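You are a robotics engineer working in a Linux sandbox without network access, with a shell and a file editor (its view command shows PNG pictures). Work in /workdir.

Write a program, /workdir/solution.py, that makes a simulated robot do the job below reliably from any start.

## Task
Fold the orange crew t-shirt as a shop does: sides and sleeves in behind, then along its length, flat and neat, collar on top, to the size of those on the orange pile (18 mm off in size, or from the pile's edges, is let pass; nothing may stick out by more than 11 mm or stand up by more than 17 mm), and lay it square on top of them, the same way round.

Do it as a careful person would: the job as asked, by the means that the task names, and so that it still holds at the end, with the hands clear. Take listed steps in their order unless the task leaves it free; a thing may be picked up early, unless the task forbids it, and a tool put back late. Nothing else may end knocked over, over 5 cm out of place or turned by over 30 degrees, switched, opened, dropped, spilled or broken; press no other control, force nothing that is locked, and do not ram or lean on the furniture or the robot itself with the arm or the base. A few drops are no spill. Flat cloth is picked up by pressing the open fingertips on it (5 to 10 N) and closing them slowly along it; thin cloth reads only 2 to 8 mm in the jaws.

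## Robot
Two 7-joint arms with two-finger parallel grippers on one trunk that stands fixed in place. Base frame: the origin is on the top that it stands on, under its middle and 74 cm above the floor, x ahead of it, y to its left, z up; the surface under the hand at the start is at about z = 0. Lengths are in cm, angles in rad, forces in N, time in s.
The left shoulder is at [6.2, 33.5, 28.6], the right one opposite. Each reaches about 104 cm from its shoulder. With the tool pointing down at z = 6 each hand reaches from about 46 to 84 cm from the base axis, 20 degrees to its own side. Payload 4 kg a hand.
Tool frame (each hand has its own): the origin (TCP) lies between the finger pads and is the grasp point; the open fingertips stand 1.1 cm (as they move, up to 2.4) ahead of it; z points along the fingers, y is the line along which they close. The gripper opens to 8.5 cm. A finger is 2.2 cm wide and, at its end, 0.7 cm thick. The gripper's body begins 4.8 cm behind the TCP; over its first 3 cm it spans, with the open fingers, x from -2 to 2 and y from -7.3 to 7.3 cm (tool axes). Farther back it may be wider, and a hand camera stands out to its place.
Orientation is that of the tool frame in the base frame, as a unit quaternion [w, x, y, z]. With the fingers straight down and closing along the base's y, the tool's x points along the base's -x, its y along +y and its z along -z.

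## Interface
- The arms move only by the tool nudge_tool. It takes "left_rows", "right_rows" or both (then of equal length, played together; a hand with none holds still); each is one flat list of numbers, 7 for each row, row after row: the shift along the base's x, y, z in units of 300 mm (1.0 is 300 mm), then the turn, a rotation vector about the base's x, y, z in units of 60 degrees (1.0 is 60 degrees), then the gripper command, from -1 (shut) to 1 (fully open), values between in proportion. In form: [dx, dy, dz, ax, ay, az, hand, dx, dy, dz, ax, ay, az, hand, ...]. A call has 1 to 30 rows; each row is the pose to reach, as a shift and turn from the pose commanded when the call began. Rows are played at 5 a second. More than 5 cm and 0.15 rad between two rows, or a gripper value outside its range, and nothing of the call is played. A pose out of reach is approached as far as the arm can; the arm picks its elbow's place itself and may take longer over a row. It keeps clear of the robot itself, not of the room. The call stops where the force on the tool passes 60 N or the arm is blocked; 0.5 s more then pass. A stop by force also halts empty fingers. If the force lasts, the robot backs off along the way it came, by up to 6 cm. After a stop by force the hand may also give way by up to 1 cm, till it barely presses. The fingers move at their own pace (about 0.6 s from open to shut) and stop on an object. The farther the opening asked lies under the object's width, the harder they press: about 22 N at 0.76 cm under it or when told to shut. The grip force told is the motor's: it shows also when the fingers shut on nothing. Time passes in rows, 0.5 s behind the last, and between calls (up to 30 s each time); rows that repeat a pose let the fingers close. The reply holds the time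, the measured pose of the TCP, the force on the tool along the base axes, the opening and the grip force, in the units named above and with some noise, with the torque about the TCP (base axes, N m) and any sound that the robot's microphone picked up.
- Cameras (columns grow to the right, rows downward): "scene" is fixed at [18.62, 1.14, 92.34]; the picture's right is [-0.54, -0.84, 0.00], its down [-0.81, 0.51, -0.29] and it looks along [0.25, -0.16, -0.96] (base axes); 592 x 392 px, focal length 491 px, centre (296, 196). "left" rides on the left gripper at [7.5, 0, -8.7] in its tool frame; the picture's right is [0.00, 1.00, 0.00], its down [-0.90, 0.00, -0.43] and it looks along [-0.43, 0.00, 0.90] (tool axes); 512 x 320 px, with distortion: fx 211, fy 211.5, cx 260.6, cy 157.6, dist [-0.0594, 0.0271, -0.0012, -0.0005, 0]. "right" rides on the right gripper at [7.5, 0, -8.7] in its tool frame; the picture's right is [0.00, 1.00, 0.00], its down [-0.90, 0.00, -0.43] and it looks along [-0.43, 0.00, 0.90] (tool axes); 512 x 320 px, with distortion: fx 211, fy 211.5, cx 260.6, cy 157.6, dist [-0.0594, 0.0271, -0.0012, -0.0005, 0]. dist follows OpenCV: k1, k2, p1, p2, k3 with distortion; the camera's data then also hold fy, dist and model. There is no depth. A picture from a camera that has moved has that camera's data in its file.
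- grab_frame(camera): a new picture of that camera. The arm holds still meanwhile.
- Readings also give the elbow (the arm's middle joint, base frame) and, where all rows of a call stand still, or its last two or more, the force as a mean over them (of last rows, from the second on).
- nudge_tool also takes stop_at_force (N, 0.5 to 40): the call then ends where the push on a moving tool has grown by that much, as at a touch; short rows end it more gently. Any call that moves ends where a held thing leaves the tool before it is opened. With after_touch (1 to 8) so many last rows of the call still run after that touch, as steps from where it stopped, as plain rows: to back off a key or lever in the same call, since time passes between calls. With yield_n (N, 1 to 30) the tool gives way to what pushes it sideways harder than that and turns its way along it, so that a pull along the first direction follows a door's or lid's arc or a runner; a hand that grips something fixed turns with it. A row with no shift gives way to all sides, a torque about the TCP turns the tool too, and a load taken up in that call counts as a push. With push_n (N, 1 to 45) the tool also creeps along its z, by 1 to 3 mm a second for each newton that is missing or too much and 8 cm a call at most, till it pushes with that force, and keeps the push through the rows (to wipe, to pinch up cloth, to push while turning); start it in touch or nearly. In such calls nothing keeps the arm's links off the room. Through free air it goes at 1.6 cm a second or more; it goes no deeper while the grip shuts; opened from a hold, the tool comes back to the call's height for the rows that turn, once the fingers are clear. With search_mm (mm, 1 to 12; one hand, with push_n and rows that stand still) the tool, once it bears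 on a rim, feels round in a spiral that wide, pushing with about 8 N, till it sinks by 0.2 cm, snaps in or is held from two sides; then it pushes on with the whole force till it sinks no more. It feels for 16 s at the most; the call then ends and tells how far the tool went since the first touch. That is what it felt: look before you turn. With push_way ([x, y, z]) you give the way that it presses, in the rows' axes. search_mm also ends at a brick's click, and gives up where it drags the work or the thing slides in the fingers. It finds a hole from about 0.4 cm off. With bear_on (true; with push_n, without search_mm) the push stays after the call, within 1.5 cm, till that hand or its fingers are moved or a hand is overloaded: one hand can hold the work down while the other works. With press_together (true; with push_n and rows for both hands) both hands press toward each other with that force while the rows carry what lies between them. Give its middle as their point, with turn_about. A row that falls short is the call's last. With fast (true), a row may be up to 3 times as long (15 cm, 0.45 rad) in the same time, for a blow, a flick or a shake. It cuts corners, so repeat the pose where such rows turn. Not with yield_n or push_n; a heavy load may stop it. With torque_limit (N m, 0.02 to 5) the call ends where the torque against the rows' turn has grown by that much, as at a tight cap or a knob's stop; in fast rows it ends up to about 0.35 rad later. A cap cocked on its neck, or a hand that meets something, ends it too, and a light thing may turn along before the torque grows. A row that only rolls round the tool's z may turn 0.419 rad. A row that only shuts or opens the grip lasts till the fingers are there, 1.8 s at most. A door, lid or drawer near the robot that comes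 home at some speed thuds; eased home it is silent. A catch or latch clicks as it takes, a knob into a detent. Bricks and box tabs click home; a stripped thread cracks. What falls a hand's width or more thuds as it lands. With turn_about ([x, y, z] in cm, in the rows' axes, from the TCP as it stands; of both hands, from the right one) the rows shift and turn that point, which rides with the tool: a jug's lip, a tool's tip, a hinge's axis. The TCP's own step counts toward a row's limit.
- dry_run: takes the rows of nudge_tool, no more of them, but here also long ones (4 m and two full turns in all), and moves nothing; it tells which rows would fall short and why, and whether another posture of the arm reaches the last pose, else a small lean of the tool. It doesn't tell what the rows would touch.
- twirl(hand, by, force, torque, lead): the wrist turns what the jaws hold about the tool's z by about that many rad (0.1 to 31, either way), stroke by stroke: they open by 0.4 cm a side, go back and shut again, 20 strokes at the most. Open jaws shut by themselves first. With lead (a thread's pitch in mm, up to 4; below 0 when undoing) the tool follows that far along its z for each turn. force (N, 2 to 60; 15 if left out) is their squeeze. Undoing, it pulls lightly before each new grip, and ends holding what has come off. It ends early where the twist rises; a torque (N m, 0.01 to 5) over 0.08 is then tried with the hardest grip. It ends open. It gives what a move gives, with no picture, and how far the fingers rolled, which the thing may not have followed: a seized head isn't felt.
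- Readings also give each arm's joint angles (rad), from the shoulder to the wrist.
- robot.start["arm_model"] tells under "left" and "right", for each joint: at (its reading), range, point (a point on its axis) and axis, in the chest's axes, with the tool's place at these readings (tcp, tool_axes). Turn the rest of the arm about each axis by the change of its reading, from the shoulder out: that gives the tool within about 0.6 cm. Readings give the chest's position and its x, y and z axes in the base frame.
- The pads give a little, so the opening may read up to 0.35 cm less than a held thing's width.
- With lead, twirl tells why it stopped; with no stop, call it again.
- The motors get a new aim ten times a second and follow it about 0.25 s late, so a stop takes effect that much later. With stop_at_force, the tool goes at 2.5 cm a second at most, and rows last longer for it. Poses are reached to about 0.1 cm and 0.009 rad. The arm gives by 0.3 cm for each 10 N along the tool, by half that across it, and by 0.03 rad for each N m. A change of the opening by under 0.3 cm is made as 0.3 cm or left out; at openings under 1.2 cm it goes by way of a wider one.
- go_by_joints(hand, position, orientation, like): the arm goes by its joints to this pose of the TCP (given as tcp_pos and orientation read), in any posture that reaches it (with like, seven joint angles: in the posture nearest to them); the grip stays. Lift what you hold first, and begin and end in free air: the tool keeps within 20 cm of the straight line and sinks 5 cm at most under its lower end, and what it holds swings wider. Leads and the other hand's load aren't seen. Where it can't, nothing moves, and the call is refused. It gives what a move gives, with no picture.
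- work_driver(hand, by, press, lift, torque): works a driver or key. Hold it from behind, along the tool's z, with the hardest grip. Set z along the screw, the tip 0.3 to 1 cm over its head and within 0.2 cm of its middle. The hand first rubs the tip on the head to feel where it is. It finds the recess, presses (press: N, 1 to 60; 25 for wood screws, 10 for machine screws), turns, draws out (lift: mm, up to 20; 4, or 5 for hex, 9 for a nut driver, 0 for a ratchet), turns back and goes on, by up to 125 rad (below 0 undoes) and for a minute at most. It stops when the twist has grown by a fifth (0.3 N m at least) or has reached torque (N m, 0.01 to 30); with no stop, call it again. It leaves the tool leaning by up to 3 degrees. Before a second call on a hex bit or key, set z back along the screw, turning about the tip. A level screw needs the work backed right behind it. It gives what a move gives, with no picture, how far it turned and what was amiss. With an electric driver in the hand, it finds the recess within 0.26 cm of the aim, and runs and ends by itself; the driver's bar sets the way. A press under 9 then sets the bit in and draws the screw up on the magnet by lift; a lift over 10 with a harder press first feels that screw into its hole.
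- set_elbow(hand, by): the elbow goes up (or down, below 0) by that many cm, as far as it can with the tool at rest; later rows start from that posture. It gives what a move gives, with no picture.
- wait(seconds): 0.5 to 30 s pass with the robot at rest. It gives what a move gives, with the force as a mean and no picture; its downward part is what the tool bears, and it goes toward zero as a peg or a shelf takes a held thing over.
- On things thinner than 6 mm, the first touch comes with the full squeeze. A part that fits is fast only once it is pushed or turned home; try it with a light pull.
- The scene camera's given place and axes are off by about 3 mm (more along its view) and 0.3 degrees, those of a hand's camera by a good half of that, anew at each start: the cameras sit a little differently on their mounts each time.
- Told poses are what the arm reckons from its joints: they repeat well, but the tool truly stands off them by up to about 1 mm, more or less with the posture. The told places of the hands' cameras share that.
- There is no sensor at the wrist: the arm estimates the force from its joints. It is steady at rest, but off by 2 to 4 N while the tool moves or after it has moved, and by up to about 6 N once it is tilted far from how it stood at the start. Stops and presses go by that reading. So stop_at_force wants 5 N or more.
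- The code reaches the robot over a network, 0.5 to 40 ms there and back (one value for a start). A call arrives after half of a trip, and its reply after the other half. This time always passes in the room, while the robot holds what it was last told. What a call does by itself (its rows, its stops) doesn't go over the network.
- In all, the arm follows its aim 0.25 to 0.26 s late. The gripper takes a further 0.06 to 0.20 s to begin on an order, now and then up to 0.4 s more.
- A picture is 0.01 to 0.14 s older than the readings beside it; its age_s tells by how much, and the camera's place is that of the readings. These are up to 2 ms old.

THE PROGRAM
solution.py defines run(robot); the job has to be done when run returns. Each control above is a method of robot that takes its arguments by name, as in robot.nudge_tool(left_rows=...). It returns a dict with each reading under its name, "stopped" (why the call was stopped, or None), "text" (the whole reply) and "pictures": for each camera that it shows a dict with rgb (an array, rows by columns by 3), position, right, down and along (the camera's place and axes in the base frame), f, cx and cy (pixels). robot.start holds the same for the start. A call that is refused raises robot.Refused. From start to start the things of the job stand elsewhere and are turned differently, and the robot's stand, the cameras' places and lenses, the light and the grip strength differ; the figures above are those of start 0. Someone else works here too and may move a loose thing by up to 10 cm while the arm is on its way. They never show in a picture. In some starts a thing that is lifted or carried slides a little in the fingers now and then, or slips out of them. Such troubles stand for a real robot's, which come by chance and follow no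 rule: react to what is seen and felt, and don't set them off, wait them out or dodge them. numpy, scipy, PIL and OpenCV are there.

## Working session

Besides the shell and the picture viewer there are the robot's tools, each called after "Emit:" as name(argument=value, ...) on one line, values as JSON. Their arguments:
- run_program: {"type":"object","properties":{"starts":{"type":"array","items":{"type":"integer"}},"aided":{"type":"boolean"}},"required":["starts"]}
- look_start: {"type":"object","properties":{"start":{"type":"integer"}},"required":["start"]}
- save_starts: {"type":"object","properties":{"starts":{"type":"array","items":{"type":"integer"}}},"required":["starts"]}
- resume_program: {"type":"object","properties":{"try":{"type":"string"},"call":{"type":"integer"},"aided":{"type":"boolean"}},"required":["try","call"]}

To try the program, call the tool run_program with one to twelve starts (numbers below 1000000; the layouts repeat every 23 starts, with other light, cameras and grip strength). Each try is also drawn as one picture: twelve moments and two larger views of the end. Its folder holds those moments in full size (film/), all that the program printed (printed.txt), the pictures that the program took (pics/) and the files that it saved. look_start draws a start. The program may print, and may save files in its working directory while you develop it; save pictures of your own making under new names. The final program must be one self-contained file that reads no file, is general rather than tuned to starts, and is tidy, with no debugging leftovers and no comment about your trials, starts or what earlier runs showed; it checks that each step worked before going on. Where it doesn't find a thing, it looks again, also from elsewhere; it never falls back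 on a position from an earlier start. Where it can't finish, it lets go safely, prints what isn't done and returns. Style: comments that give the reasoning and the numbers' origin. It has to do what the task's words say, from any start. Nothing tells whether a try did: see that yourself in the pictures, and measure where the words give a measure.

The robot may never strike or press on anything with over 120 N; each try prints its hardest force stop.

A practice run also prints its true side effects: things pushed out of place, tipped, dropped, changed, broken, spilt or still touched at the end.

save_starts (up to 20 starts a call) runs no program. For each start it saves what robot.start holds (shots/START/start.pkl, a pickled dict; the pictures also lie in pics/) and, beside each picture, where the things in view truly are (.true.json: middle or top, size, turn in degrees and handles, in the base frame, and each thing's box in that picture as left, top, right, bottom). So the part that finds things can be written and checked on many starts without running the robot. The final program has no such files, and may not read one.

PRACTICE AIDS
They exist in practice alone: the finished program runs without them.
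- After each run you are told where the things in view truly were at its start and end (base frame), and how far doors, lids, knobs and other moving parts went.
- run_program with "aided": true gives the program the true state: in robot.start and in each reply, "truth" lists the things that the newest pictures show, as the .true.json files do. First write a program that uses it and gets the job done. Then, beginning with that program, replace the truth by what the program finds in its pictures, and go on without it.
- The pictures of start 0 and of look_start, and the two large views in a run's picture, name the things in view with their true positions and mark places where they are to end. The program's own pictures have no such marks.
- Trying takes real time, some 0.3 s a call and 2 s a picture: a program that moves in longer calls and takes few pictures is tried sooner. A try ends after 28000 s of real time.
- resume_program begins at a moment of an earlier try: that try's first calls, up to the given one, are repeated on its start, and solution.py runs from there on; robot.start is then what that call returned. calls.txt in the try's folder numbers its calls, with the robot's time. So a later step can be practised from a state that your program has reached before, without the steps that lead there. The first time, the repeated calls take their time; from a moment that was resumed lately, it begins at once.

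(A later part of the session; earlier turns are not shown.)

Emit:
run_program(starts=[529,530,531,532,535,538,539,542,543,546,548,549], aided=true)

```text
start 529: the program ran to its end; ended at 404 s after 204 calls; force stops 0; side effects: none; picture: runs/080_start529/film.png
truly, at the start (base frame, cm): orange crew t-shirt middle [42.4, -1.8, 3.0], its own corners (two of the hem, then the upper outer ends) [[50.2, -3.7, 0.2], [43.5, 1.1, 0.5], [43.5, 6.8, 0.1], [48.0, -10.6, 0.1]], the middle of its top edge [32.5, 0.6, 0.9], 18% lying open; folded orange t-shirt middle [31.6, 28.5, 3.1], turned 113.0 degrees; folded orange t-shirt middle [30.8, 27.5, 1.0], turned 111.0 degrees
truly, at the end (base frame, cm): orange crew t-shirt middle [39.3, -19.1, 0.6], its own corners (two of the hem, then the upper outer ends) [[29.6, -43.4, 2.6], [60.3, -37.3, -1.1], [42.8, -7.4, 0.5], [18.0, -16.8, 0.1]], the middle of its top edge [35.5, 1.8, 0.2], 74% lying open; folded orange t-shirt middle [30.8, 27.5, 1.0], turned 111.0 degrees; folded orange t-shirt middle [31.6, 28.5, 3.1], turned 113.0 degrees

start 530: the program ran to its end; ended at 471 s after 216 calls; force stops 0; side effects: none; picture: runs/080_start530/film.png
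truly, at the start (base frame, cm): orange crew t-shirt middle [33.5, -16.7, 3.0], its own corners (two of the hem, then the upper outer ends) [[41.5, -17.5, 0.2], [34.2, -13.6, 0.5], [33.4, -8.0, 0.1], [40.4, -24.6, 0.1]], the middle of its top edge [23.4, -15.8, 0.9], 18% lying open; folded orange t-shirt middle [31.4, 28.7, 3.1], turned 63.0 degrees; folded orange t-shirt middle [30.4, 28.3, 1.0], turned 60.0 degrees
truly, at the end (base frame, cm): orange crew t-shirt middle [41.1, -49.7, 1.4], its own corners (two of the hem, then the upper outer ends) [[36.7, -42.9, 0.2], [48.7, -46.3, 0.1], [45.6, -45.6, 1.0], [42.4, -45.5, 2.0]], the middle of its top edge [45.5, -39.6, 0.2], 27% lying open

start 531: the program ran to its end; ended at 513 s after 236 calls; force stops 0; side effects: none; picture: runs/080_start531/film.png
truly, at the start (base frame, cm): orange crew t-shirt middle [51.8, 32.3, 3.0], its own corners (two of the hem, then the upper outer ends) [[55.1, 25.0, 0.2], [54.7, 33.3, 0.5], [59.2, 36.8, 0.1], [48.4, 22.4, 0.1]], the middle of its top edge [47.4, 41.5, 0.9], 18% lying open; folded orange t-shirt middle [68.1, 52.4, 3.1], turned 36.0 degrees; folded orange t-shirt middle [67.7, 53.4, 1.0], turned 33.0 degrees
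truly, at the end (base frame, cm): orange crew t-shirt middle [37.2, 8.3, 1.0], its own corners (two of the hem, then the upper outer ends) [[43.1, 36.3, 1.2], [64.6, 13.9, 0.2], [43.3, -2.7, 0.1], [23.3, 3.6, 4.3]], the middle of its top edge [21.0, 3.9, 0.2], 63% lying open; folded orange t-shirt middle [68.1, 52.4, 3.1], turned 36.0 degrees; folded orange t-shirt middle [67.7, 53.4, 1.0], turned 33.0 degrees

start 532: the program ran to its end; ended at 429 s after 182 calls; force stops 0; side effects: none; picture: runs/080_start532/film.png
truly, at the start (base frame, cm): orange crew t-shirt middle [27.2, -7.8, 3.0], its own corners (two of the hem, then the upper outer ends) [[35.0, -9.6, 0.2], [28.2, -4.9, 0.5], [28.0, 0.8, 0.1], [33.0, -16.5, 0.1]], the middle of its top edge [17.2, -5.8, 0.9], 18% lying open; folded orange t-shirt middle [31.2, 30.0, 3.1], turned 95.0 degrees; folded orange t-shirt middle [30.0, 29.1, 1.0], turned 93.0 degrees
truly, at the end (base frame, cm): orange crew t-shirt middle [41.2, -14.0, 1.4], its own corners (two of the hem, then the upper outer ends) [[43.3, -33.9, 3.0], [32.9, -30.4, 0.2], [32.6, -5.4, 3.0], [36.1, -12.7, 0.1]], the middle of its top edge [42.3, 5.5, 0.2], 44% lying open; folded orange t-shirt middle [31.2, 30.0, 3.1], turned 95.0 degrees; folded orange t-shirt middle [30.0, 29.1, 1.0], turned 93.0 degrees

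start 535: the program ran to its end; ended at 462 s after 204 calls; force stops 0; side effects: none; picture: runs/080_start535/film.png
truly, at the start (base frame, cm): orange crew t-shirt middle [27.4, -27.3, 3.0], its own corners (two of the hem, then the upper outer ends) [[35.4, -26.3, 0.2], [27.4, -24.2, 0.5], [25.4, -18.9, 0.1], [35.8, -33.6, 0.1]], the middle of its top edge [17.3, -28.7, 0.9], 18% lying open
truly, at the end (base frame, cm): orange crew t-shirt middle [29.2, -32.9, 0.9], its own corners (two of the hem, then the upper outer ends) [[40.0, -13.9, 2.7], [17.5, -11.1, 1.0], [29.3, -37.3, 0.1], [33.1, -47.0, 1.0]], the middle of its top edge [24.9, -53.5, 1.3], 64% lying open; folded orange t-shirt middle [28.4, 20.9, 3.1], turned 94.0 degrees; folded orange t-shirt middle [27.3, 20.3, 1.0], turned 91.0 degrees

start 538: the program ran to its end; ended at 427 s after 191 calls; force stops 0; side effects: none; picture: runs/080_start538/film.png
truly, at the start (base frame, cm): orange crew t-shirt middle [35.7, 13.9, 3.0], its own corners (two of the hem, then the upper outer ends) [[38.8, 6.4, 0.2], [38.7, 14.7, 0.5], [43.3, 18.0, 0.1], [31.9, 4.1, 0.1]], the middle of its top edge [31.7, 23.2, 0.9], 18% lying open; folded orange t-shirt middle [51.9, 40.8, 3.1], turned 19.0 degrees; folded orange t-shirt middle [50.9, 41.2, 1.0], turned 16.0 degrees
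truly, at the end (base frame, cm): orange crew t-shirt middle [28.3, 10.2, 1.5], its own corners (two of the hem, then the upper outer ends) [[36.4, 34.4, 0.8], [30.3, 26.3, 2.1], [28.7, -9.4, 0.6], [32.5, 22.3, 2.3]], the middle of its top edge [32.4, -5.1, 2.2], 33% lying open

start 539: the program ran to its end; ended at 548 s after 237 calls; force stops 0; side effects: none; picture: runs/080_start539/film.png
truly, at the start (base frame, cm): orange crew t-shirt middle [38.3, 12.0, 3.0], its own corners (two of the hem, then the upper outer ends) [[43.2, 5.6, 0.2], [40.9, 13.6, 0.5], [44.5, 18.0, 0.1], [37.2, 1.5, 0.1]], the middle of its top edge [32.0, 20.0, 0.9], 18% lying open; folded orange t-shirt middle [69.5, 47.1, 3.1], turned 78.0 degrees; folded orange t-shirt middle [68.5, 46.8, 1.0], turned 75.0 degrees
truly, at the end (base frame, cm): orange crew t-shirt middle [33.0, 9.3, 1.4], its own corners (two of the hem, then the upper outer ends) [[31.9, 29.8, 0.8], [42.2, 16.8, 0.2], [33.3, -20.2, 1.5], [27.8, 30.5, 0.1]], the middle of its top edge [32.1, 4.2, 0.4], 37% lying open

start 542: the program ran to its end; ended at 447 s after 198 calls; force stops 1, the hardest at 60 N; side effects: none; picture: runs/080_start542/film.png
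truly, at the start (base frame, cm): orange crew t-shirt middle [51.6, 23.3, 3.0], its own corners (two of the hem, then the upper outer ends) [[54.7, 15.9, 0.2], [54.5, 24.2, 0.5], [59.1, 27.7, 0.1], [47.9, 13.5, 0.1]], the middle of its top edge [47.4, 32.6, 0.9], 18% lying open; folded orange t-shirt middle [60.0, 53.3, 3.1], turned 38.0 degrees; folded orange t-shirt middle [59.6, 54.2, 1.0], turned 35.0 degrees
truly, at the end (base frame, cm): orange crew t-shirt middle [40.0, 23.4, 0.5], its own corners (two of the hem, then the upper outer ends) [[15.8, 6.3, 0.5], [44.4, -4.9, -0.8], [44.4, 32.5, 0.1], [39.5, 37.0, 0.7]], the middle of its top edge [48.9, 42.8, 0.2], 79% lying open; folded orange t-shirt middle [60.0, 53.3, 3.1], turned 38.0 degrees; folded orange t-shirt middle [59.6, 54.2, 1.0], turned 35.0 degrees

start 543: the program ran to its end; ended at 416 s after 201 calls; force stops 0; side effects: none; picture: runs/080_start543/film.png
truly, at the start (base frame, cm): orange crew t-shirt middle [39.8, 39.5, 3.0], its own corners (two of the hem, then the upper outer ends) [[47.7, 38.4, 0.2], [40.6, 42.5, 0.5], [40.0, 48.2, 0.1], [46.3, 31.3, 0.1]], the middle of its top edge [29.7, 40.8, 0.9], 18% lying open; folded orange t-shirt middle [35.8, 67.7, 3.1], turned 107.0 degrees; folded orange t-shirt middle [34.8, 66.4, 1.0], turned 105.0 degrees
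truly, at the end (base frame, cm): orange crew t-shirt middle [36.7, 0.3, 1.6], its own corners (two of the hem, then the upper outer ends) [[27.0, -21.5, 0.6], [34.2, -11.5, 0.3], [39.3, 6.9, 0.1], [29.6, 8.5, 0.1]], the middle of its top edge [40.6, 21.6, 2.2], 40% lying open

start 546: the program ran to its end; ended at 458 s after 201 calls; force stops 0; side effects: none; picture: runs/080_start546/film.png
truly, at the start (base frame, cm): orange crew t-shirt middle [55.6, 37.7, 3.0], its own corners (two of the hem, then the upper outer ends) [[60.5, 31.3, 0.2], [58.2, 39.3, 0.5], [61.7, 43.7, 0.1], [54.5, 27.2, 0.1]], the middle of its top edge [49.2, 45.7, 0.9], 18% lying open; folded orange t-shirt middle [71.0, 57.5, 3.1], turned 56.0 degrees; folded orange t-shirt middle [69.4, 57.4, 1.0], turned 53.0 degrees
truly, at the end (base frame, cm): orange crew t-shirt middle [39.0, 27.7, 0.6], its own corners (two of the hem, then the upper outer ends) [[65.8, 35.6, 0.2], [52.5, 3.3, 0.5], [22.2, 7.1, 0.1], [36.8, 54.0, 2.7]], the middle of its top edge [41.2, 27.6, 0.8], 69% lying open; folded orange t-shirt middle [69.4, 57.4, 1.0], turned 53.0 degrees; folded orange t-shirt middle [71.0, 57.5, 3.1], turned 56.0 degrees

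start 548: the program ran to its end; ended at 445 s after 212 calls; force stops 0; side effects: none; picture: runs/080_start548/film.png
truly, at the start (base frame, cm): orange crew t-shirt middle [31.9, 2.6, 3.0], its own corners (two of the hem, then the upper outer ends) [[39.2, -0.8, 0.2], [33.5, 5.3, 0.5], [34.6, 10.8, 0.1], [35.7, -7.1, 0.1]], the middle of its top edge [22.6, 6.8, 0.9], 18% lying open; folded orange t-shirt middle [34.4, 38.7, 3.1], turned 67.0 degrees; folded orange t-shirt middle [33.4, 38.4, 1.0], turned 65.0 degrees
truly, at the end (base frame, cm): orange crew t-shirt middle [33.3, 3.4, 0.7], its own corners (two of the hem, then the upper outer ends) [[16.6, -20.9, 1.3], [48.4, -21.0, 1.1], [40.3, 12.0, 3.6], [28.0, 13.7, 0.1]], the middle of its top edge [31.7, 15.0, 0.2], 73% lying open; folded orange t-shirt middle [34.4, 38.7, 3.1], turned 67.0 degrees; folded orange t-shirt middle [33.4, 38.4, 1.0], turned 65.0 degrees

start 549: the program ran to its end; ended at 464 s after 217 calls; force stops 0; side effects: none; picture: runs/080_start549/film.png
truly, at the start (base frame, cm): orange crew t-shirt middle [47.2, 24.1, 3.0], its own corners (two of the hem, then the upper outer ends) [[50.9, 16.9, 0.2], [50.1, 25.2, 0.5], [54.4, 28.9, 0.1], [44.3, 14.0, 0.1]], the middle of its top edge [42.4, 33.0, 0.9], 18% lying open; folded orange t-shirt middle [66.6, 41.2, 3.1], turned 71.0 degrees; folded orange t-shirt middle [65.5, 41.1, 1.0], turned 68.0 degrees
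truly, at the end (base frame, cm): orange crew t-shirt middle [30.8, 12.0, 0.7], its own corners (two of the hem, then the upper outer ends) [[39.0, 34.8, 0.2], [22.7, 39.2, 0.2], [32.6, 4.6, 0.4], [26.9, -1.9, 0.5]], the middle of its top edge [27.3, -8.6, 0.5], 58% lying open; folded orange t-shirt middle [66.6, 41.2, 3.1], turned 71.0 degrees; folded orange t-shirt middle [65.5, 41.1, 1.0], turned 68.0 degrees
```

```bash
cd /workdir; for d in runs/080*; do s=${d##*start}; echo "== $s L$((s%23)) $(ls $d | grep top_ | sed 's/top_[0-9]*_//; s/.png//' | tr '\n' ' ') $(grep END $d/log.txt)"; grep -E "Trouble|NOTE strip|NOTE packet|NOTE ready|NOTE tuck|Error" $d/log.txt | sed 's/ cpu.*//' | cut -c1-170; done
```

```text
== 529 L0 heap lane lane diag lane lane diag lane diag lane diag  END real 2680 sim 404.4
== 530 L1 heap lane lane diag side side side lane diag side strip  END real 2720 sim 471.0
NOTE strip 53.6 [3.9, 6.7, 11.9, 17.4, 32.3, 34.1, 32.4, 30.1, 30.6] [0.5, -8.6] [-0.8, -2.1, 2.6, -0.1, -7.5]
NOTE ready 0.34 0.9 39.2
NOTE ready 0.09 28.81 61.7
NOTE strip 45.0 [22.1, 24.8, 26.1, 25.5, 25.2, 25.4, 29.6, 28.6, 21.8] [-5.1, -5.0] [2.2, -0.7, -0.7, 1.2, -1.1]
NOTE ready 0.31 0.18 43.0
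NOTE ready 2.43 1.69 42.4
NOTE strip 47.1 [21.3, 21.3, 20.5, 20.5, 20.3, 19.8, 19.5, 19.5, 19.5] [-0.5, -0.4] [-0.1, 0.1, 0.0, -0.0, 0.2]
NOTE tuck ['right', 'left'] [38.6, -43.0] 90 11 1.77
== 531 L2 heap lane lane diag side strip tucked packet packet onpile onpile lane lane lane diag  END real 2910 sim 513.1
NOTE strip 50.4 [6.5, 10.3, 14.7, 19.1, 28.6, 37.3, 38.4, 40.0, 37.6] [1.3, 6.8] [1.4, 1.4, -0.0, -0.2, 8.3]
NOTE ready 0.16 48.94 41.3
NOTE ready 0.21 0.8 43.5
NOTE strip 46.1 [34.6, 33.5, 33.0, 32.5, 31.8, 32.1, 33.1, 33.6, 30.5] [1.7, 0.2] [-0.7, 0.1, 0.2, -0.0, -0.1]
NOTE ready 0.33 0.12 43.1
NOTE ready 0.33 0.22 44.8
NOTE strip 47.2 [21.0, 21.4, 20.9, 20.4, 19.9, 19.6, 19.6, 19.6, 19.3] [-0.2, -1.3] [0.5, -0.1, -0.4, 0.2, 0.8]
NOTE tuck ['left', 'right'] [32.8, -2.2] 59 18 0.97
NOTE packet [28.2, -10.2] -120 [24.6, 21.9] 0.0 0.91 [-0.4, 0.4] 2.7 0.89
NOTE packet [45.3, 36.0] -56 [24.2, 22.0] -0.0 0.91 [-0.4, 0.4] 3.0 0.89
== 532 L3 heap lane lane lane diag lane lane diag lane lane lane  END real 2570 sim 428.9
== 535 L6 heap lane lane diag lane lane diag side lane lane diag  END real 2713 sim 462.0
== 538 L9 heap lane lane diag lane lane diag side side side lane  END real 2622 sim 427.4
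== 539 L10 heap lane lane diag side strip tucked packet packet packet onpile onpile lane lane diag lane  END real 2953 sim 548.2
NOTE strip 51.9 [7.0, 10.1, 14.4, 18.9, 28.4, 37.0, 40.2, 36.8, 37.6] [1.0, 6.7] [0.5, 1.3, 0.0, -0.4, 7.3]
NOTE ready 0.19 50.42 42.1
NOTE ready 0.16 0.72 44.1
NOTE strip 46.1 [34.2, 34.1, 33.1, 32.1, 31.2, 30.5, 31.0, 33.1, 30.6] [2.8, 1.3] [-0.6, 0.1, 0.1, 0.3, -0.4]
NOTE ready 0.6 0.14 43.5
NOTE ready 0.19 0.15 44.6
NOTE strip 47.7 [20.9, 21.1, 21.1, 20.5, 20.7, 20.5, 20.3, 20.2, 19.9] [0.4, 0.3] [0.1, 0.0, -0.1, 0.1, -0.1]
NOTE tuck ['left', 'right'] [33.2, -7.1] 60 11 1.08
NOTE packet [32.9, -9.9] -123 [24.3, 22.5] -0.0 0.93 [-1.9, -0.9] 2.5 0.88
NOTE packet [57.7, 16.7] -69 [24.1, 22.6] -0.0 0.93 [-2.0, -0.6] 2.0 0.89
NOTE packet [63.4, 19.9] -15 [24.4, 22.4] 0.2 0.93 [-2.0, -0.8] 2.7 0.89
== 542 L13 heap lane lane unknown side strip lane lane diag lane lane  END real 2634 sim 447.1
NOTE Trouble stopped in row 2 (left hand): the force on the tool passed its limit at 60 N (the readings are from after the stop); the commanded pose is now the measured o
NOTE strip 47.5 [18.8, 28.3, 26.2, 26.2, 27.3, 27.2, 29.2, 30.3, 30.3] [5.1, 1.6] [3.8, -0.3, 0.4, 0.0, -1.0]
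NOTE ready 1.66 0.16 43.6
NOTE ready 0.13 0.31 43.8
NOTE strip 49.4 [19.3, 20.5, 21.4, 20.9, 20.1, 20.3, 20.3, 20.1, 19.6] [-0.6, -4.4] [-0.4, 0.4, -0.2, 0.1, -0.2]
NOTE ready 1.31 0.15 43.9
NOTE ready 0.77 16.77 48.1
== 543 L14 heap lane lane diag side side side lane lane diag lane  END real 2598 sim 416.0
NOTE strip 47.6 [18.0, 21.5, 24.8, 23.0, 23.7, 25.1, 29.4, 29.5, 29.3] [2.5, 2.0] [1.3, -1.2, 0.8, -0.3, 1.8]
NOTE ready 0.56 3.11 45.9
NOTE ready 0.31 1.47 43.5
NOTE strip 47.5 [18.1, 21.7, 25.0, 25.3, 25.2, 26.6, 33.5, 33.2, 32.7] [3.9, 2.3] [1.1, -1.1, 1.0, -1.0, 1.1]
NOTE ready 0.48 2.51 45.8
NOTE ready 0.35 1.31 44.4
== 546 L17 heap lane lane diag side strip lane lane diag lane lane  END real 2701 sim 457.7
NOTE strip 47.9 [30.7, 31.7, 31.2, 30.7, 30.3, 31.0, 31.3, 31.9, 31.3] [-1.1, -1.1] [0.6, -0.0, 0.3, -0.1, 0.1]
NOTE ready 0.44 0.18 45.4
NOTE ready 0.21 0.18 43.8
NOTE strip 50.0 [20.1, 21.0, 20.8, 21.1, 21.3, 21.3, 21.0, 20.6, 20.1] [0.1, -0.6] [-0.4, 0.2, 0.2, -0.1, -0.1]
NOTE ready 1.5 0.95 46.5
NOTE ready 0.93 2.68 47.8
== 548 L19 heap lane lane diag side strip tucked packet badpacket lane lane diag side  END real 2783 sim 445.0
NOTE strip 46.5 [31.3, 30.8, 30.3, 29.3, 28.8, 29.0, 28.3, 28.1, 28.1] [3.3, 1.9] [-0.2, 0.1, -0.2, 0.1, -0.2]
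NOTE ready 1.15 0.11 43.1
NOTE ready 0.23 0.06 44.7
NOTE strip 47.4 [21.5, 21.3, 21.0, 20.8, 20.8, 20.5, 20.3, 20.3, 20.0] [-0.7, -1.9] [-0.3, 0.1, 0.2, -0.1, -0.3]
NOTE tuck ['right', 'left'] [37.0, -26.2] 90 18 0.68
NOTE packet [38.5, -36.9] -102 [24.6, 25.2] 0.3 0.92 [0.1, 2.0] 3.0 0.87
NOTE strip 25.2 [19.1, 22.1, 23.4, 23.4, 21.1, 0.0, 0.0, 0.0, 0.0] [4.3, -12.5] [-0.6, 0.1, -0.5, 0.0, 0.0]
NOTE ready 0.33 19.55 20.5
NOTE ready 0.71 20.28 22.6
NOTE strip 39.7 [32.2, 32.5, 31.7, 30.9, 30.2, 29.2, 27.9, 27.4, 0.0] [0.4, 0.4] [-0.7, 0.2, 0.3, 0.0, 0.0]
NOTE ready 3.85 0.24 46.7
NOTE ready 2.73 0.09 42.7
== 549 L20 heap lane lane diag side strip lane lane diag side side  END real 2749 sim 464.2
NOTE strip 51.3 [5.7, 10.0, 14.9, 20.3, 31.1, 39.1, 39.1, 39.4, 36.7] [1.0, 6.9] [1.7, 1.8, -1.0, 0.3, 7.7]
NOTE ready 1.16 52.95 17.6
NOTE ready 0.1 1.85 37.7
NOTE strip 47.5 [28.3, 29.2, 28.8, 28.7, 27.9, 27.2, 30.4, 30.3, 29.7] [5.7, 2.6] [0.2, -0.1, 0.3, -0.5, -0.4]
NOTE ready 1.73 0.16 43.2
NOTE ready 0.18 0.19 44.4
NOTE strip 47.8 [21.1, 21.2, 21.1, 20.9, 21.1, 20.8, 20.4, 20.2, 20.5] [-1.1, -2.4] [-0.2, 0.3, -0.0, 0.0, -0.1]
NOTE ready 0.75 0.07 44.6
NOTE ready 1.22 5.34 46.6
NOTE strip 48.3 [30.6, 28.8, 28.0, 27.2, 26.4, 25.4, 24.7, 24.4, 23.8] [-5.1, -4.4] [0.1, -0.0, 0.1, -0.1, 0.3]
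NOTE ready 0.24 0.13 44.9
NOTE ready 2.77 0.58 45.6
```

```bash
cd /workdir; ls; wc -l src/*.py; ls runs | tail -15; cat dev/lg.sh; cat dev/mk.sh; cat dev/full.py
```

```text
dev
old
pics
runs
shots
solution.py
src
start0
   249 src/a_base.py
   347 src/b_rig.py
   167 src/c_see.py
   218 src/d_bench.py
   163 src/e_shirt.py
   454 src/f_hands.py
   367 src/g_job.py
   242 src/h_pile.py
  2207 total
077_start60
078_start60
079_start60
080_start529
080_start530
080_start531
080_start532
080_start535
080_start538
080_start539
080_start542
080_start543
080_start546
080_start548
080_start549
#!/bin/bash
# lg.sh run [pattern]
for d in /workdir/runs/$1*; do s=${d##*start}; echo "== ${d##*/} L$((s%23))"; grep -E "${2:-NOTE|SEE|LEN|SIDE|FIT|WID|STAY|Trouble|Error|WHY|^no|END}" $d/log.txt | sed 's/ cpu [0-9]*//' | cut -c1-${W:-170}; done
#!/bin/bash
# mk.sh exp.py : build a development solution.py
cd /workdir
cat src/[a-y]_*.py dev/dbg.py dev/dbg2.py > solution.py
for f in "$@"; do cat dev/$f >> solution.py; done
cat >> solution.py <<'X'

def run(robot):
    spy=Spy(robot)
    try: body(spy)
    except Exception: log(traceback.format_exc())
    finally: spy.save()
X
python3 -c "import ast;ast.parse(open('solution.py').read())"
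def body(robot):
    j=Job(robot)
    try: j.do(int(open('/workdir/dev/steps.txt').read())); log('RESULT done')
    except (Trouble,Lost) as w: log('RESULT not done',w)
    robot.wait(seconds=.5)
```

```bash
cd /workdir; cat src/g_job.py
```

```text
# ------------------------------------------------------------------- the job

SWINGS = (0, 35, -35)           # a corner can be pinched from several sides

# Where the hands hold for the lay by the shirt's side, in the shirt's frame.
SIDE_HANDS = np.array([SLEEVE_TOP - (2.6, 1.1), HEM + (2, -2)])

# The side folds. The first is along the line that the hands hold; its bend takes up
# cloth, so that line lies a little farther out than the edge that it makes.
FOLD = HALF_WIDTH + 0.4
SHOULDER = np.array([np.interp(FOLD, (NECK[1], SEAM[1]), (NECK[0], SEAM[0])), FOLD])
FOLD_HANDS = np.array([(SHOULDER[0] - 2.2, HALF_WIDTH - 1.4), (1.8, HALF_WIDTH - 1.4)])
TURN_BACK = 21.7                # the fingertips' height at the turn that makes the second

# The last fold: where the hands hold, and the prices of its leads (see tuck_stops).
TUCK_GRIP = 6.7
LEADS = {18: 0.0, 11: 0.6, 4: 1.3}

PULL_TRAILS = (25, 12, 0, -12, -24)
TAIL, BERTH = 18.0, 28.0        # see plan_pull; the berth leaves room for a finger by the pile


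def side_folds(begin):
    """The stops (as in Lay) that fold both sides in. Held by the first fold's line, the
    shirt hangs with that side dropped behind it. Its far side is drawn onto the top,
    front down; then the hands turn back and lay the body over it, front up."""
    z, b = TURN_BACK + fingertip(0.0), TURN_BACK - 1
    return [(begin, 42, 0), (b - 10, z + 1.6, 0), (b, z, 0), (b - 4, z - 1.4, 0), (0.4 * b, 0.55 * z, 10), (0.0, 3.6, 20)]


def tuck_stops(lead):
    """The hands' way in the last fold, as (toward the hem, height, trail). Lifted by its middle
    line just until the hem comes free, and carried on, the shirt lies down with the hem's half
    under the collar's. Lifted higher, the sleeves would swing out. They stay in best where the
    hands go some way, the lead, as they rise; but that takes room."""
    return [(0, 6, 0), (lead / 2, 15, 0), (lead, 22, 0), (lead + 10, 17, 0), (lead + 21, 7, 0),
            (lead + 24, 4.2, 15), (lead + 28, 5.7, 15), (lead + 28, 14, 0)]


def fold_holds():
    """Holds on the first fold's line, at the shoulder and the hem, in the shirt's frame."""
    return [Hold(point, out, 1.8, 4.0, (0, 1), (0, 20, -20))
            for point, out in ((SHOULDER - (0.4, 0), (1, 0)), ((0.0, FOLD), (-1, 0)))]


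def ridge_hold(point, support=0.0):
    """A hold anywhere within the cloth."""
    return Hold(point, (1, 0), 0.0, 7.0, (1, 0), (0, 45, 90, 135), support=support)


def mirrored(frames):
    return Frame(frames.origin, frames.first, -frames.second)


class Job(Hands):
    """The steps from the heap to the pile."""

    def __init__(self, robot):
        super().__init__(robot)
        self.last, self.left_at = None, []      # the last lay, if it went well, and where it let go
        self.lanes = self.by_side = 0           # lays of these kinds in a row
        self.misses = []                        # holds with which a lay failed
        self.slides = self.tucks = 0
        self.placed = None                      # the packet's rim, once it has been drawn onto the pile
        self.bite = 4.0                         # of the pinch that draws the packet onto the pile

    # The bench and the pile

    def survey(self):
        """Map the bench and find the pile. Returns where the shirt seems to be."""
        rig, bench = self.rig, self.bench
        spheres = {h: rig.spheres(h)[0] for h in HANDS}
        pictures = [Picture(data, camera, spheres) for camera, data in rig.robot.start["pictures"].items()]
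        bench.find_edge(pictures)
        bench.learn(pictures)
        rig.raise_elbows()
        # The middle of the strip that both hands work on, then to its left and right.
        middle = np.array([40.0, 0.0])
        middle -= bench.normal * short(bench.depth(middle), 22)
        for shift in (15, 45, -20):
            place = middle + bench.along * min(shift, rig.walls[1][1] - middle @ bench.along - 25)
            new = self.pictures_of(place, bench.along, 58, 20)
            bench.find_edge(new)
            pictures += new
            view = TopView(pictures, bench, np.array([35.0, 15.0]), np.array([75.0, 105.0]), 3.0, cell=0.5)
            if self.measure_pile(find_slab(view)[0].centre):
                view = TopView(pictures, bench, np.array([35.0, 15.0]), np.array([75.0, 105.0]), 1.5, bench.pile.box(1.5), 0.5)
                try:
                    return Cloth(view, bench).centre
                except Trouble:
                    return middle
        raise Trouble("the pile was not found")

    def measure_pile(self, near):
        """Look at the pile from close above; at first also from aside, for its height."""
        bench = self.bench
        top = 4.0 if bench.pile is None else bench.pile.top
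        for _ in range(2):
            above = self.picture_of(near, 42)
            slab, likeness = find_slab(TopView([above], bench, near, 32, top - 1), near, 15)
            if likeness > 0.7 and norm(slab.centre - near) < 6:
                break
            near = slab.centre
        if likeness < 0.7:
            return False
        if bench.pile is None:
            aside = self.picture_of(slab.centre, 42, offset=-16 * self.rig.arms[above.camera].outward(slab.centre))
            height, agreement = print_height([above, aside], slab)
            top = height + 0.6 if agreement > 0.8 else top      # the print lies in a slight hollow
        # A folded shirt is widest about 1.7 cm under its top.
        view = TopView([above], bench, slab.centre, 22, top - 1.7)
        slab = fit_slab(view, find_slab(view, slab.centre, 4)[0])
        self.rig.block = bench.pile = Slab(slab.centre, slab.along, slab.size + (0.5, 0), top)     # its ends are rounded
        self.note("pile", slab.centre, bearing(slab.along), slab.size, top, likeness)
        return True

    def see_shirt(self, centre, long_way=None, height=58.0, name=""):
        """Find the whole shirt, looking first at `centre`; None if it is nowhere on the top."""
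        bench = self.bench
        long_way = bench.along if long_way is None else long_way
        pictures, cloth = [], None
        elsewhere = iter((35, -35, 70, -70))
        while len(pictures) < 12:
            pictures += self.pictures_of(centre, long_way, height)
            under = TopView(pictures[-2:], bench, bench.pile.centre, 16, bench.pile.top - 1.7, cell=0.5)
            u, v = np.moveaxis(bench.pile.local(under.grid.xy), -1, 0)
            plain = (bench.pile.distance(under.grid.xy) < -2.5) & ((u < -3) | (np.abs(v) > 7))
            if (plain & under.known & ~under.cloth).sum() * under.grid.cell ** 2 > 15:
                self.measure_pile(bench.pile.centre)        # bare top shows there: it was moved
            try:
                cloth = Cloth(TopView(pictures, bench, centre, 55, 0.5, bench.pile.box(1.5)), bench)
            except Trouble:
                centre = centre + bench.along * next(elsewhere, 0)
                continue
            if (cloth.unseen < 4 and norm(cloth.centre - centre) < 20) or len(pictures) >= 6:
                break
            if len(pictures) >= 4:
                pictures.append(self.rig.picture("scene"))
            centre, long_way = cloth.centre, turned(long_way, 0 if len(pictures) < 4 else 60)
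        if cloth:
            self.show(cloth, name)
        return cloth

    def show(self, *what):
        pass

    # Where to work

    def tuck_room(self, strips, lead):
        """A price for the room that the last fold takes. The collar may hang a little over
        the top's edge before it, and the fold itself afterwards."""
        bench, uv = self.bench, along_rim(STRIP - (STRIP[:, :1] == 0) * [lead + 2, 0], 4.0)
        xy = strips.world(uv)
        depth = bench.depth(xy) + np.interp(uv[:, 0], (-lead - 2, 8 - lead, 35, LENGTH), (2, 0, 0, 5))
        return (LEADS[lead] + (short(np.minimum(bench.clear(xy), bench.pile.distance(xy)).min(-1), 3.0) / 2.5) ** 2
                + (short(depth.min(-1), 4.0) / 4) ** 2 + short(bench.fence(xy).min(-1), 0.0) / 10)

    def find_stations(self):
        """Try the last fold on the model at many places; keep those where it can be done."""
        rig, middle = self.rig, np.array([LENGTH / 2, 0.0])
        xy = self.bench.grid.xy[::2, ::2].reshape(-1, 2)
        xy = xy[(np.maximum(*(rig.reach(h, xy) for h in HANDS)) < 3) & (self.bench.room(xy) > HALF_WIDTH)]
        place, turn = (v.ravel() for v in np.meshgrid(range(len(xy)), Lay.TURNS))
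        strips = facing(xy[place] - middle[0] * heading(turn), turn)
        efforts = []
        for hands, lead in itertools.product((HANDS, HANDS[::-1]), LEADS):
            efforts.append(self.tuck_room(strips, lead))
            for ahead, z, way in ((0, 2, strips.second), (lead, 22, None), (lead + 26, 4, None)):
                places = {h: strips.world(middle + (-ahead, v)) for h, v in zip(hands, (TUCK_GRIP, -TUCK_GRIP))}
                # So close together, the hands have room only well ahead of the columns.
                efforts[-1] += rig.tangle(places) / 4 + sum(
                    rig.reach(h, spot, way, z) + (short(spot[:, 0], 30.0) / 10) ** 2 for h, spot in places.items()) / 2
        order, traits, found = np.min(efforts, 0), np.c_[xy[place] / 8, strips.first * 3.5], {}
        for _ in range(120):
            i = order.argmin()
            order += 0.5 * (norm(traits - traits[i]) < 1)
            order[i] = np.inf
            if plan := self.plan_tuck(strips[i]):
                found[i] = plan.cost
        if not found:
            raise Trouble("there is no room for the last fold")
        self.stations = strips[list(found)]
        self.station_prices = list(found.values()) + norm(self.stations.world((-6, 0)) - self.bench.pile.centre) / 120
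        self.note("stations", len(found), np.sort(self.station_prices)[::8])

    def station_price(self, strips):
        """The price of the last fold for shirts in these frames, with a slide before it."""
        middle = np.array([LENGTH / 2, 0.0])
        shift = norm(strips.world(middle)[:, None] - self.stations.world(middle))
        turn = np.abs(wrap(bearing(strips.first)[:, None] - bearing(self.stations.first)))
        slide = np.minimum(shift / 8 + turn / 30, 0.5) + shift / 60 + turn_price(1.5 * turn)
        return (self.station_prices / 2 + slide).min(1)

    def plan_lays(self):
        """Price the four kinds of lay, the last first: each must leave the shirt where
        the hands can go on with it."""
        rig, bench, home = self.rig, self.bench, self.home()
        self.find_stations()

        def lying(xy):
            return bench.cramp(xy) + (norm(xy.mean(-2) - home) / 45) ** 2

        def folded(frames, _):
            strips = shirt_in(frames, *FOLD_HANDS)
            rim = strips.world(along_rim(STRIP, 8.0))
            return lying(rim) / 2 + (short(bench.room(rim).min(1), 3.5) / 3) ** 2 + self.station_price(strips)

        def opened(frames, stops):
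            shirt, far = shirt_in(frames, *SIDE_HANDS), stops[1][0]
            return (lying(frames.world(spread_over(np.array([(22, -1), (27, far), (-21, far), (-21, -1)]))))
                    + self.pinch_price(shirt, *fold_holds()) + self.fold.onward(mirrored(shirt)) / 2
                    + (short(bench.room(shirt.world([SLEEVE_TOP, HEM])).min(1), 3.5) / 2) ** 2)

        def halved(frames, stops):
            half, far = DIAGONAL / 2 - 1, min(33, stops[0][0] - 2)
            pairs = [(Hold((0, far - 2), (0, 1), swings=SWINGS), Hold((side * half, 1), (side, 0), swings=SWINGS)) for side in (1, -1)]
            return (lying(frames.world(spread_over(np.array([(half, 0), (14, far), (-14, far), (-half, 0)]))))
                    + sum(np.minimum(self.pinch_price(frames, *pair), 5.0) for pair in pairs) / 2)

        def long(frames, stops):
            far = min(55, stops[0][0] - 2)
            ends = (Hold((0, far), (0, 1), swings=SWINGS), Hold((0, -1), (0, -1), swings=SWINGS))
            onward = [self.diagonal.onward(Frame(frames.origin, frames.second * a, frames.first * b)) for a in (1, -1) for b in (1, -1)]
            return (lying(frames.world(spread_over(np.array([(0, 0), (9, 15), (9, far - 10), (0, far), (-9, far - 10), (-9, 15)]))))
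                    + self.pinch_price(frames, *ends) + np.min(onward, 0))

        def draws(path, hang, *options):
            return [(path(hang, draw), price) for draw, price in options]

        self.fold = Lay(rig, bench, norm(np.subtract(*FOLD_HANDS)), ((side_folds(-6), 0), (side_folds(-1), 0.3)), folded)
        self.side = Lay(rig, bench, norm(np.subtract(*SIDE_HANDS)), draws(doubled_under, 43, (33, 0), (28, 0.2), (25, 0.8)), opened)
        self.diagonal = Lay(rig, bench, DIAGONAL - 5, draws(drawn_out, 34, (40, 0), (34, 0.3), (29, 0.8), (24, 1.6)), halved)
        self.lane = Lay(rig, bench, 0, draws(drawn_out, 57, (64, 0), (57, 0.4), (50, 1.2)), long)

    # Spreading the shirt and folding its sides

    def edge_hold(self, cloth, k, bite=3.0):
        return Hold(cloth.rim[k], cloth.out[k], bite, bite + 2, swings=SWINGS)

    def corner(self, cloth, merit):
        """The rim's point with the most merit, sharp corners preferred. A little chance
        keeps a pinch that has failed from being tried again just so."""
        merit = merit - 12 * cloth.share - 3 * short(self.bench.room(cloth.rim + cloth.out * 2), 1.5) - 30 * ~cloth.true_edge
        merit -= short(1.5, np.minimum(*(self.rig.reach(h, cloth.rim) for h in HANDS))) * 5
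        return (merit - sum(8.0 * (norm(cloth.rim - miss) < 4) for miss in self.misses[-3:])).argmax()

    def plan_fold(self, cloth, shirt):
        """The lay that folds both sides in, if the shirt's +v side lies flat enough."""
        fits = [cloth.fit_shoulder(shirt), cloth.fit_corner(shirt)]
        holds = [hold.placed(frame) for hold, (frame, _) in zip(fold_holds(), fits)]
        gap, span = max(gap for _, gap in fits), norm(holds[0].point - holds[1].point)
        self.note("ready", round(fits[0][1], 2), round(fits[1][1], 2), round(span, 1))
        if gap > 0.7 or span < 40:
            raise Trouble("the shirt's side is not flat")
        plan = self.plan_lay(holds, self.fold, np.where(self.fold.frames.handedness() == shirt.handedness(), np.inf, 0.0))
        plan.cost += 2 * gap
        return plan

    def plan_side(self, cloth, ends, price):
        """Hung by two points of one side, the shirt falls open. The face that is up now
        stays up where the cloth ends on the same side of the holds."""
        holds = [self.edge_hold(cloth, k) for k in ends]
        same = self.side.frames.handedness() == np.sign(left_of(holds[0].point - holds[1].point) @ (cloth.centre - holds[1].point))
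        plan = self.plan_lay(holds, self.side, np.where(same == (cloth.print_area > 8), 0.0, 20.0 if self.by_side else 4.0))
        plan.cost += 3 * price
        return plan

    def next_lay(self, cloth):
        """The plan that takes a shirt which is not yet folded farthest on."""
        plan = cloth.shirt and cheapest(attempt(self.plan_fold, cloth, shirt) for shirt in (cloth.shirt, mirrored(cloth.shirt)))
        self.note("flanks", np.array([flank[0] for flank in cloth.flanks()[:2]] + [9, 9]))
        # Three lays by its side that have not opened it: it is tangled, so begin anew.
        if not plan and self.by_side < 3:
            flanks = cloth.flanks()[:2]
            flanks = [flank for flank in flanks if flank[0] < min(3.2 if self.last is self.diagonal else 2.2, flanks[0][0] + 0.5)]
            # Held by the sleeve's very tip, the chest may pleat; that is the second choice.
            plan = (cheapest(attempt(self.plan_side, cloth, (top, hem), price) for price, (_, top, hem) in flanks)
                    or cheapest(attempt(self.plan_side, cloth, (tip, hem), price) for price, (tip, _, hem) in flanks))
            if not plan and self.last is self.side:
                plan = attempt(self.plan_side, cloth, [cloth.nearest(xy) for xy in self.left_at], 0.0)
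        # Hung by one point, the shirt's lowest point is a corner; laid out long, that is its
        # far end. Hung by that one, the far end is the opposite corner, 53 to 58 cm away.
        far = self.corner(cloth, norm(cloth.rim - self.left_at[0]) if self.last is self.lane else 0.3 * norm(cloth.rim - cloth.centre))
        near = self.corner(cloth, norm(cloth.rim - cloth.rim[far]))
        self.note("length", norm(cloth.rim[far] - cloth.rim[near]))
        if not plan and self.last is self.lane and norm(cloth.rim[far] - cloth.rim[near]) > 55 - 5 * (self.lanes - 1):
            plan = attempt(self.plan_lay, [self.edge_hold(cloth, k) for k in (far, near)], self.diagonal)
        for k in (far, near, *cloth.corners):
            plan = plan or attempt(self.plan_lay, [self.edge_hold(cloth, k, 3.0 if self.last is self.lane else 4.0)], self.lane)
        middle = cloth.view.grid.xy.reshape(-1, 2)[np.minimum(cloth.depth, self.bench.room(cloth.view.grid.xy) - 4).argmax()]
        return plan or self.plan_lay([ridge_hold(middle)], self.lane)

    def do_lay(self, plan):
        """Returns where to look for the shirt afterwards: its middle and its long way."""
        kind, frame = plan.kind, plan.frame
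        missed, self.last = len(self.misses), None
        self.misses += [hold.point for hold in plan.holds.values()]
        self.lay(plan)
        del self.misses[missed:]
        # The corners lie down 2 cm outside the places where the hands let go.
        self.last, self.left_at = kind, frame.world(np.c_[kind.offsets * 1.1, -2 + 0 * kind.offsets])
        self.slides, self.lanes = 0, self.lanes + 1 if kind is self.lane else 0
        self.by_side = self.by_side + 1 if kind is self.side else 0
        if kind is self.lane:
            return frame.world((0, 27)), frame.second
        return frame.world((0, 10 if kind is self.fold else 15)), frame.first

    # Folding along the length

    def plan_tuck(self, strip, length=LENGTH):
        """The plan for the last fold, or None. The hands lean apart to pass each other."""
        middle, best = length / 2 + 0.4, None       # so that the collar ends on the hem, not beyond it
        holds = [Hold((middle, side * TUCK_GRIP), (1, 0), 0.0, 7.0, (1, 0), splays=[(0, -lean * side) for lean in (-8, 4, 16, 26)])
                 for side in (1, -1)]
        for lead in sorted(LEADS, key=lambda lead: self.tuck_room(strip, lead)):
            room = self.tuck_room(strip, lead)
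            if room + 0.5 > (best.cost if best else 9.0):
                break
            paths = [[(at(strip.world(hold.point - (ahead, 0)), z), 0, strip.first * trail) for ahead, z, trail in tuck_stops(lead)]
                     for hold in holds]
            plan = attempt(self.plan_carry, [hold.placed(strip) for hold in holds], paths)
            if plan:
                plan.cost += room + sum((1 + poses[k][1][2, 2]) for poses in plan.poses.values() for k in (4, 7))
                plan.frame, plan.kind = Frame(strip.world((middle - lead - 12, 0)), -strip.first, -strip.second), lead
                best = cheapest([best, plan])
        return best

    def as_strip(self, cloth):
        """The frame and length of a shirt whose sides are folded in well, else None.
        A flap that is too narrow, as where the print is off the middle, would fall open."""
        if cloth.shirt is None:
            return None
        strip, length, sides = cloth.strip()
        widths, off = sides[:, 1] - sides[:, 0], strip.local(cloth.shirt.world([(LENGTH - 7, 0), (LENGTH / 2, 0)]))[:, 1]
        self.note("strip", round(length, 1), widths[::5], off, sides.mean(1)[::10])
        wanted = self.bench.pile.size[1] - 1.0
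        if (abs(length - LENGTH) < 2.2 and np.abs(off).max() < 2.0 and abs(np.median(widths) - wanted) < 1.5
                and widths.max() < wanted + 2.2 and widths[:38].min() > wanted - 2.5):
            return strip, length
        return None

    def fold_length(self, strip, length):
        """Fold along the length, or first slide the shirt to where that can be done. Returns
        where to look next, or None if neither is possible."""
        tuck, slide = self.plan_tuck(strip, length), None
        self.note("stay", tuck and tuck.cost, self.station_prices.min())
        if self.slides < 4 and (not tuck or tuck.cost > self.station_prices.min() + 0.7 + self.slides / 2):
            if self.slides:         # it has been slid here, so this place is worse than it seemed
                self.station_prices += (norm(self.stations.world(STRIP) - strip.world(STRIP)).max(1) < 8) * 0.7
            slide = attempt(self.plan_slide, strip, np.array([(37, 0), (11, 0)]), along_rim(STRIP, 8.0), self.stations, self.station_prices)
        plan = cheapest([tuck, slide])
        if plan is None:
            return None
        self.last = None
        if plan is slide:
            self.slides += 1
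            self.slide(plan)
            return plan.frame.world((LENGTH / 2, 0)), plan.frame.first
        self.note("tuck", list(plan.holds), strip.origin, round(bearing(strip.first)), plan.kind, plan.cost, plan)
        self.slides, self.tucks = 0, self.tucks + 1
        self.pinch(plan)
        self.rig.move(*(plan.leg(k) for k in range(2, len(plan) - 2)))
        self.check_grip(plan.holds)
        self.let_go([plan.leg(-2), plan.leg(-1)])
        return plan.frame.origin, plan.frame.first
```

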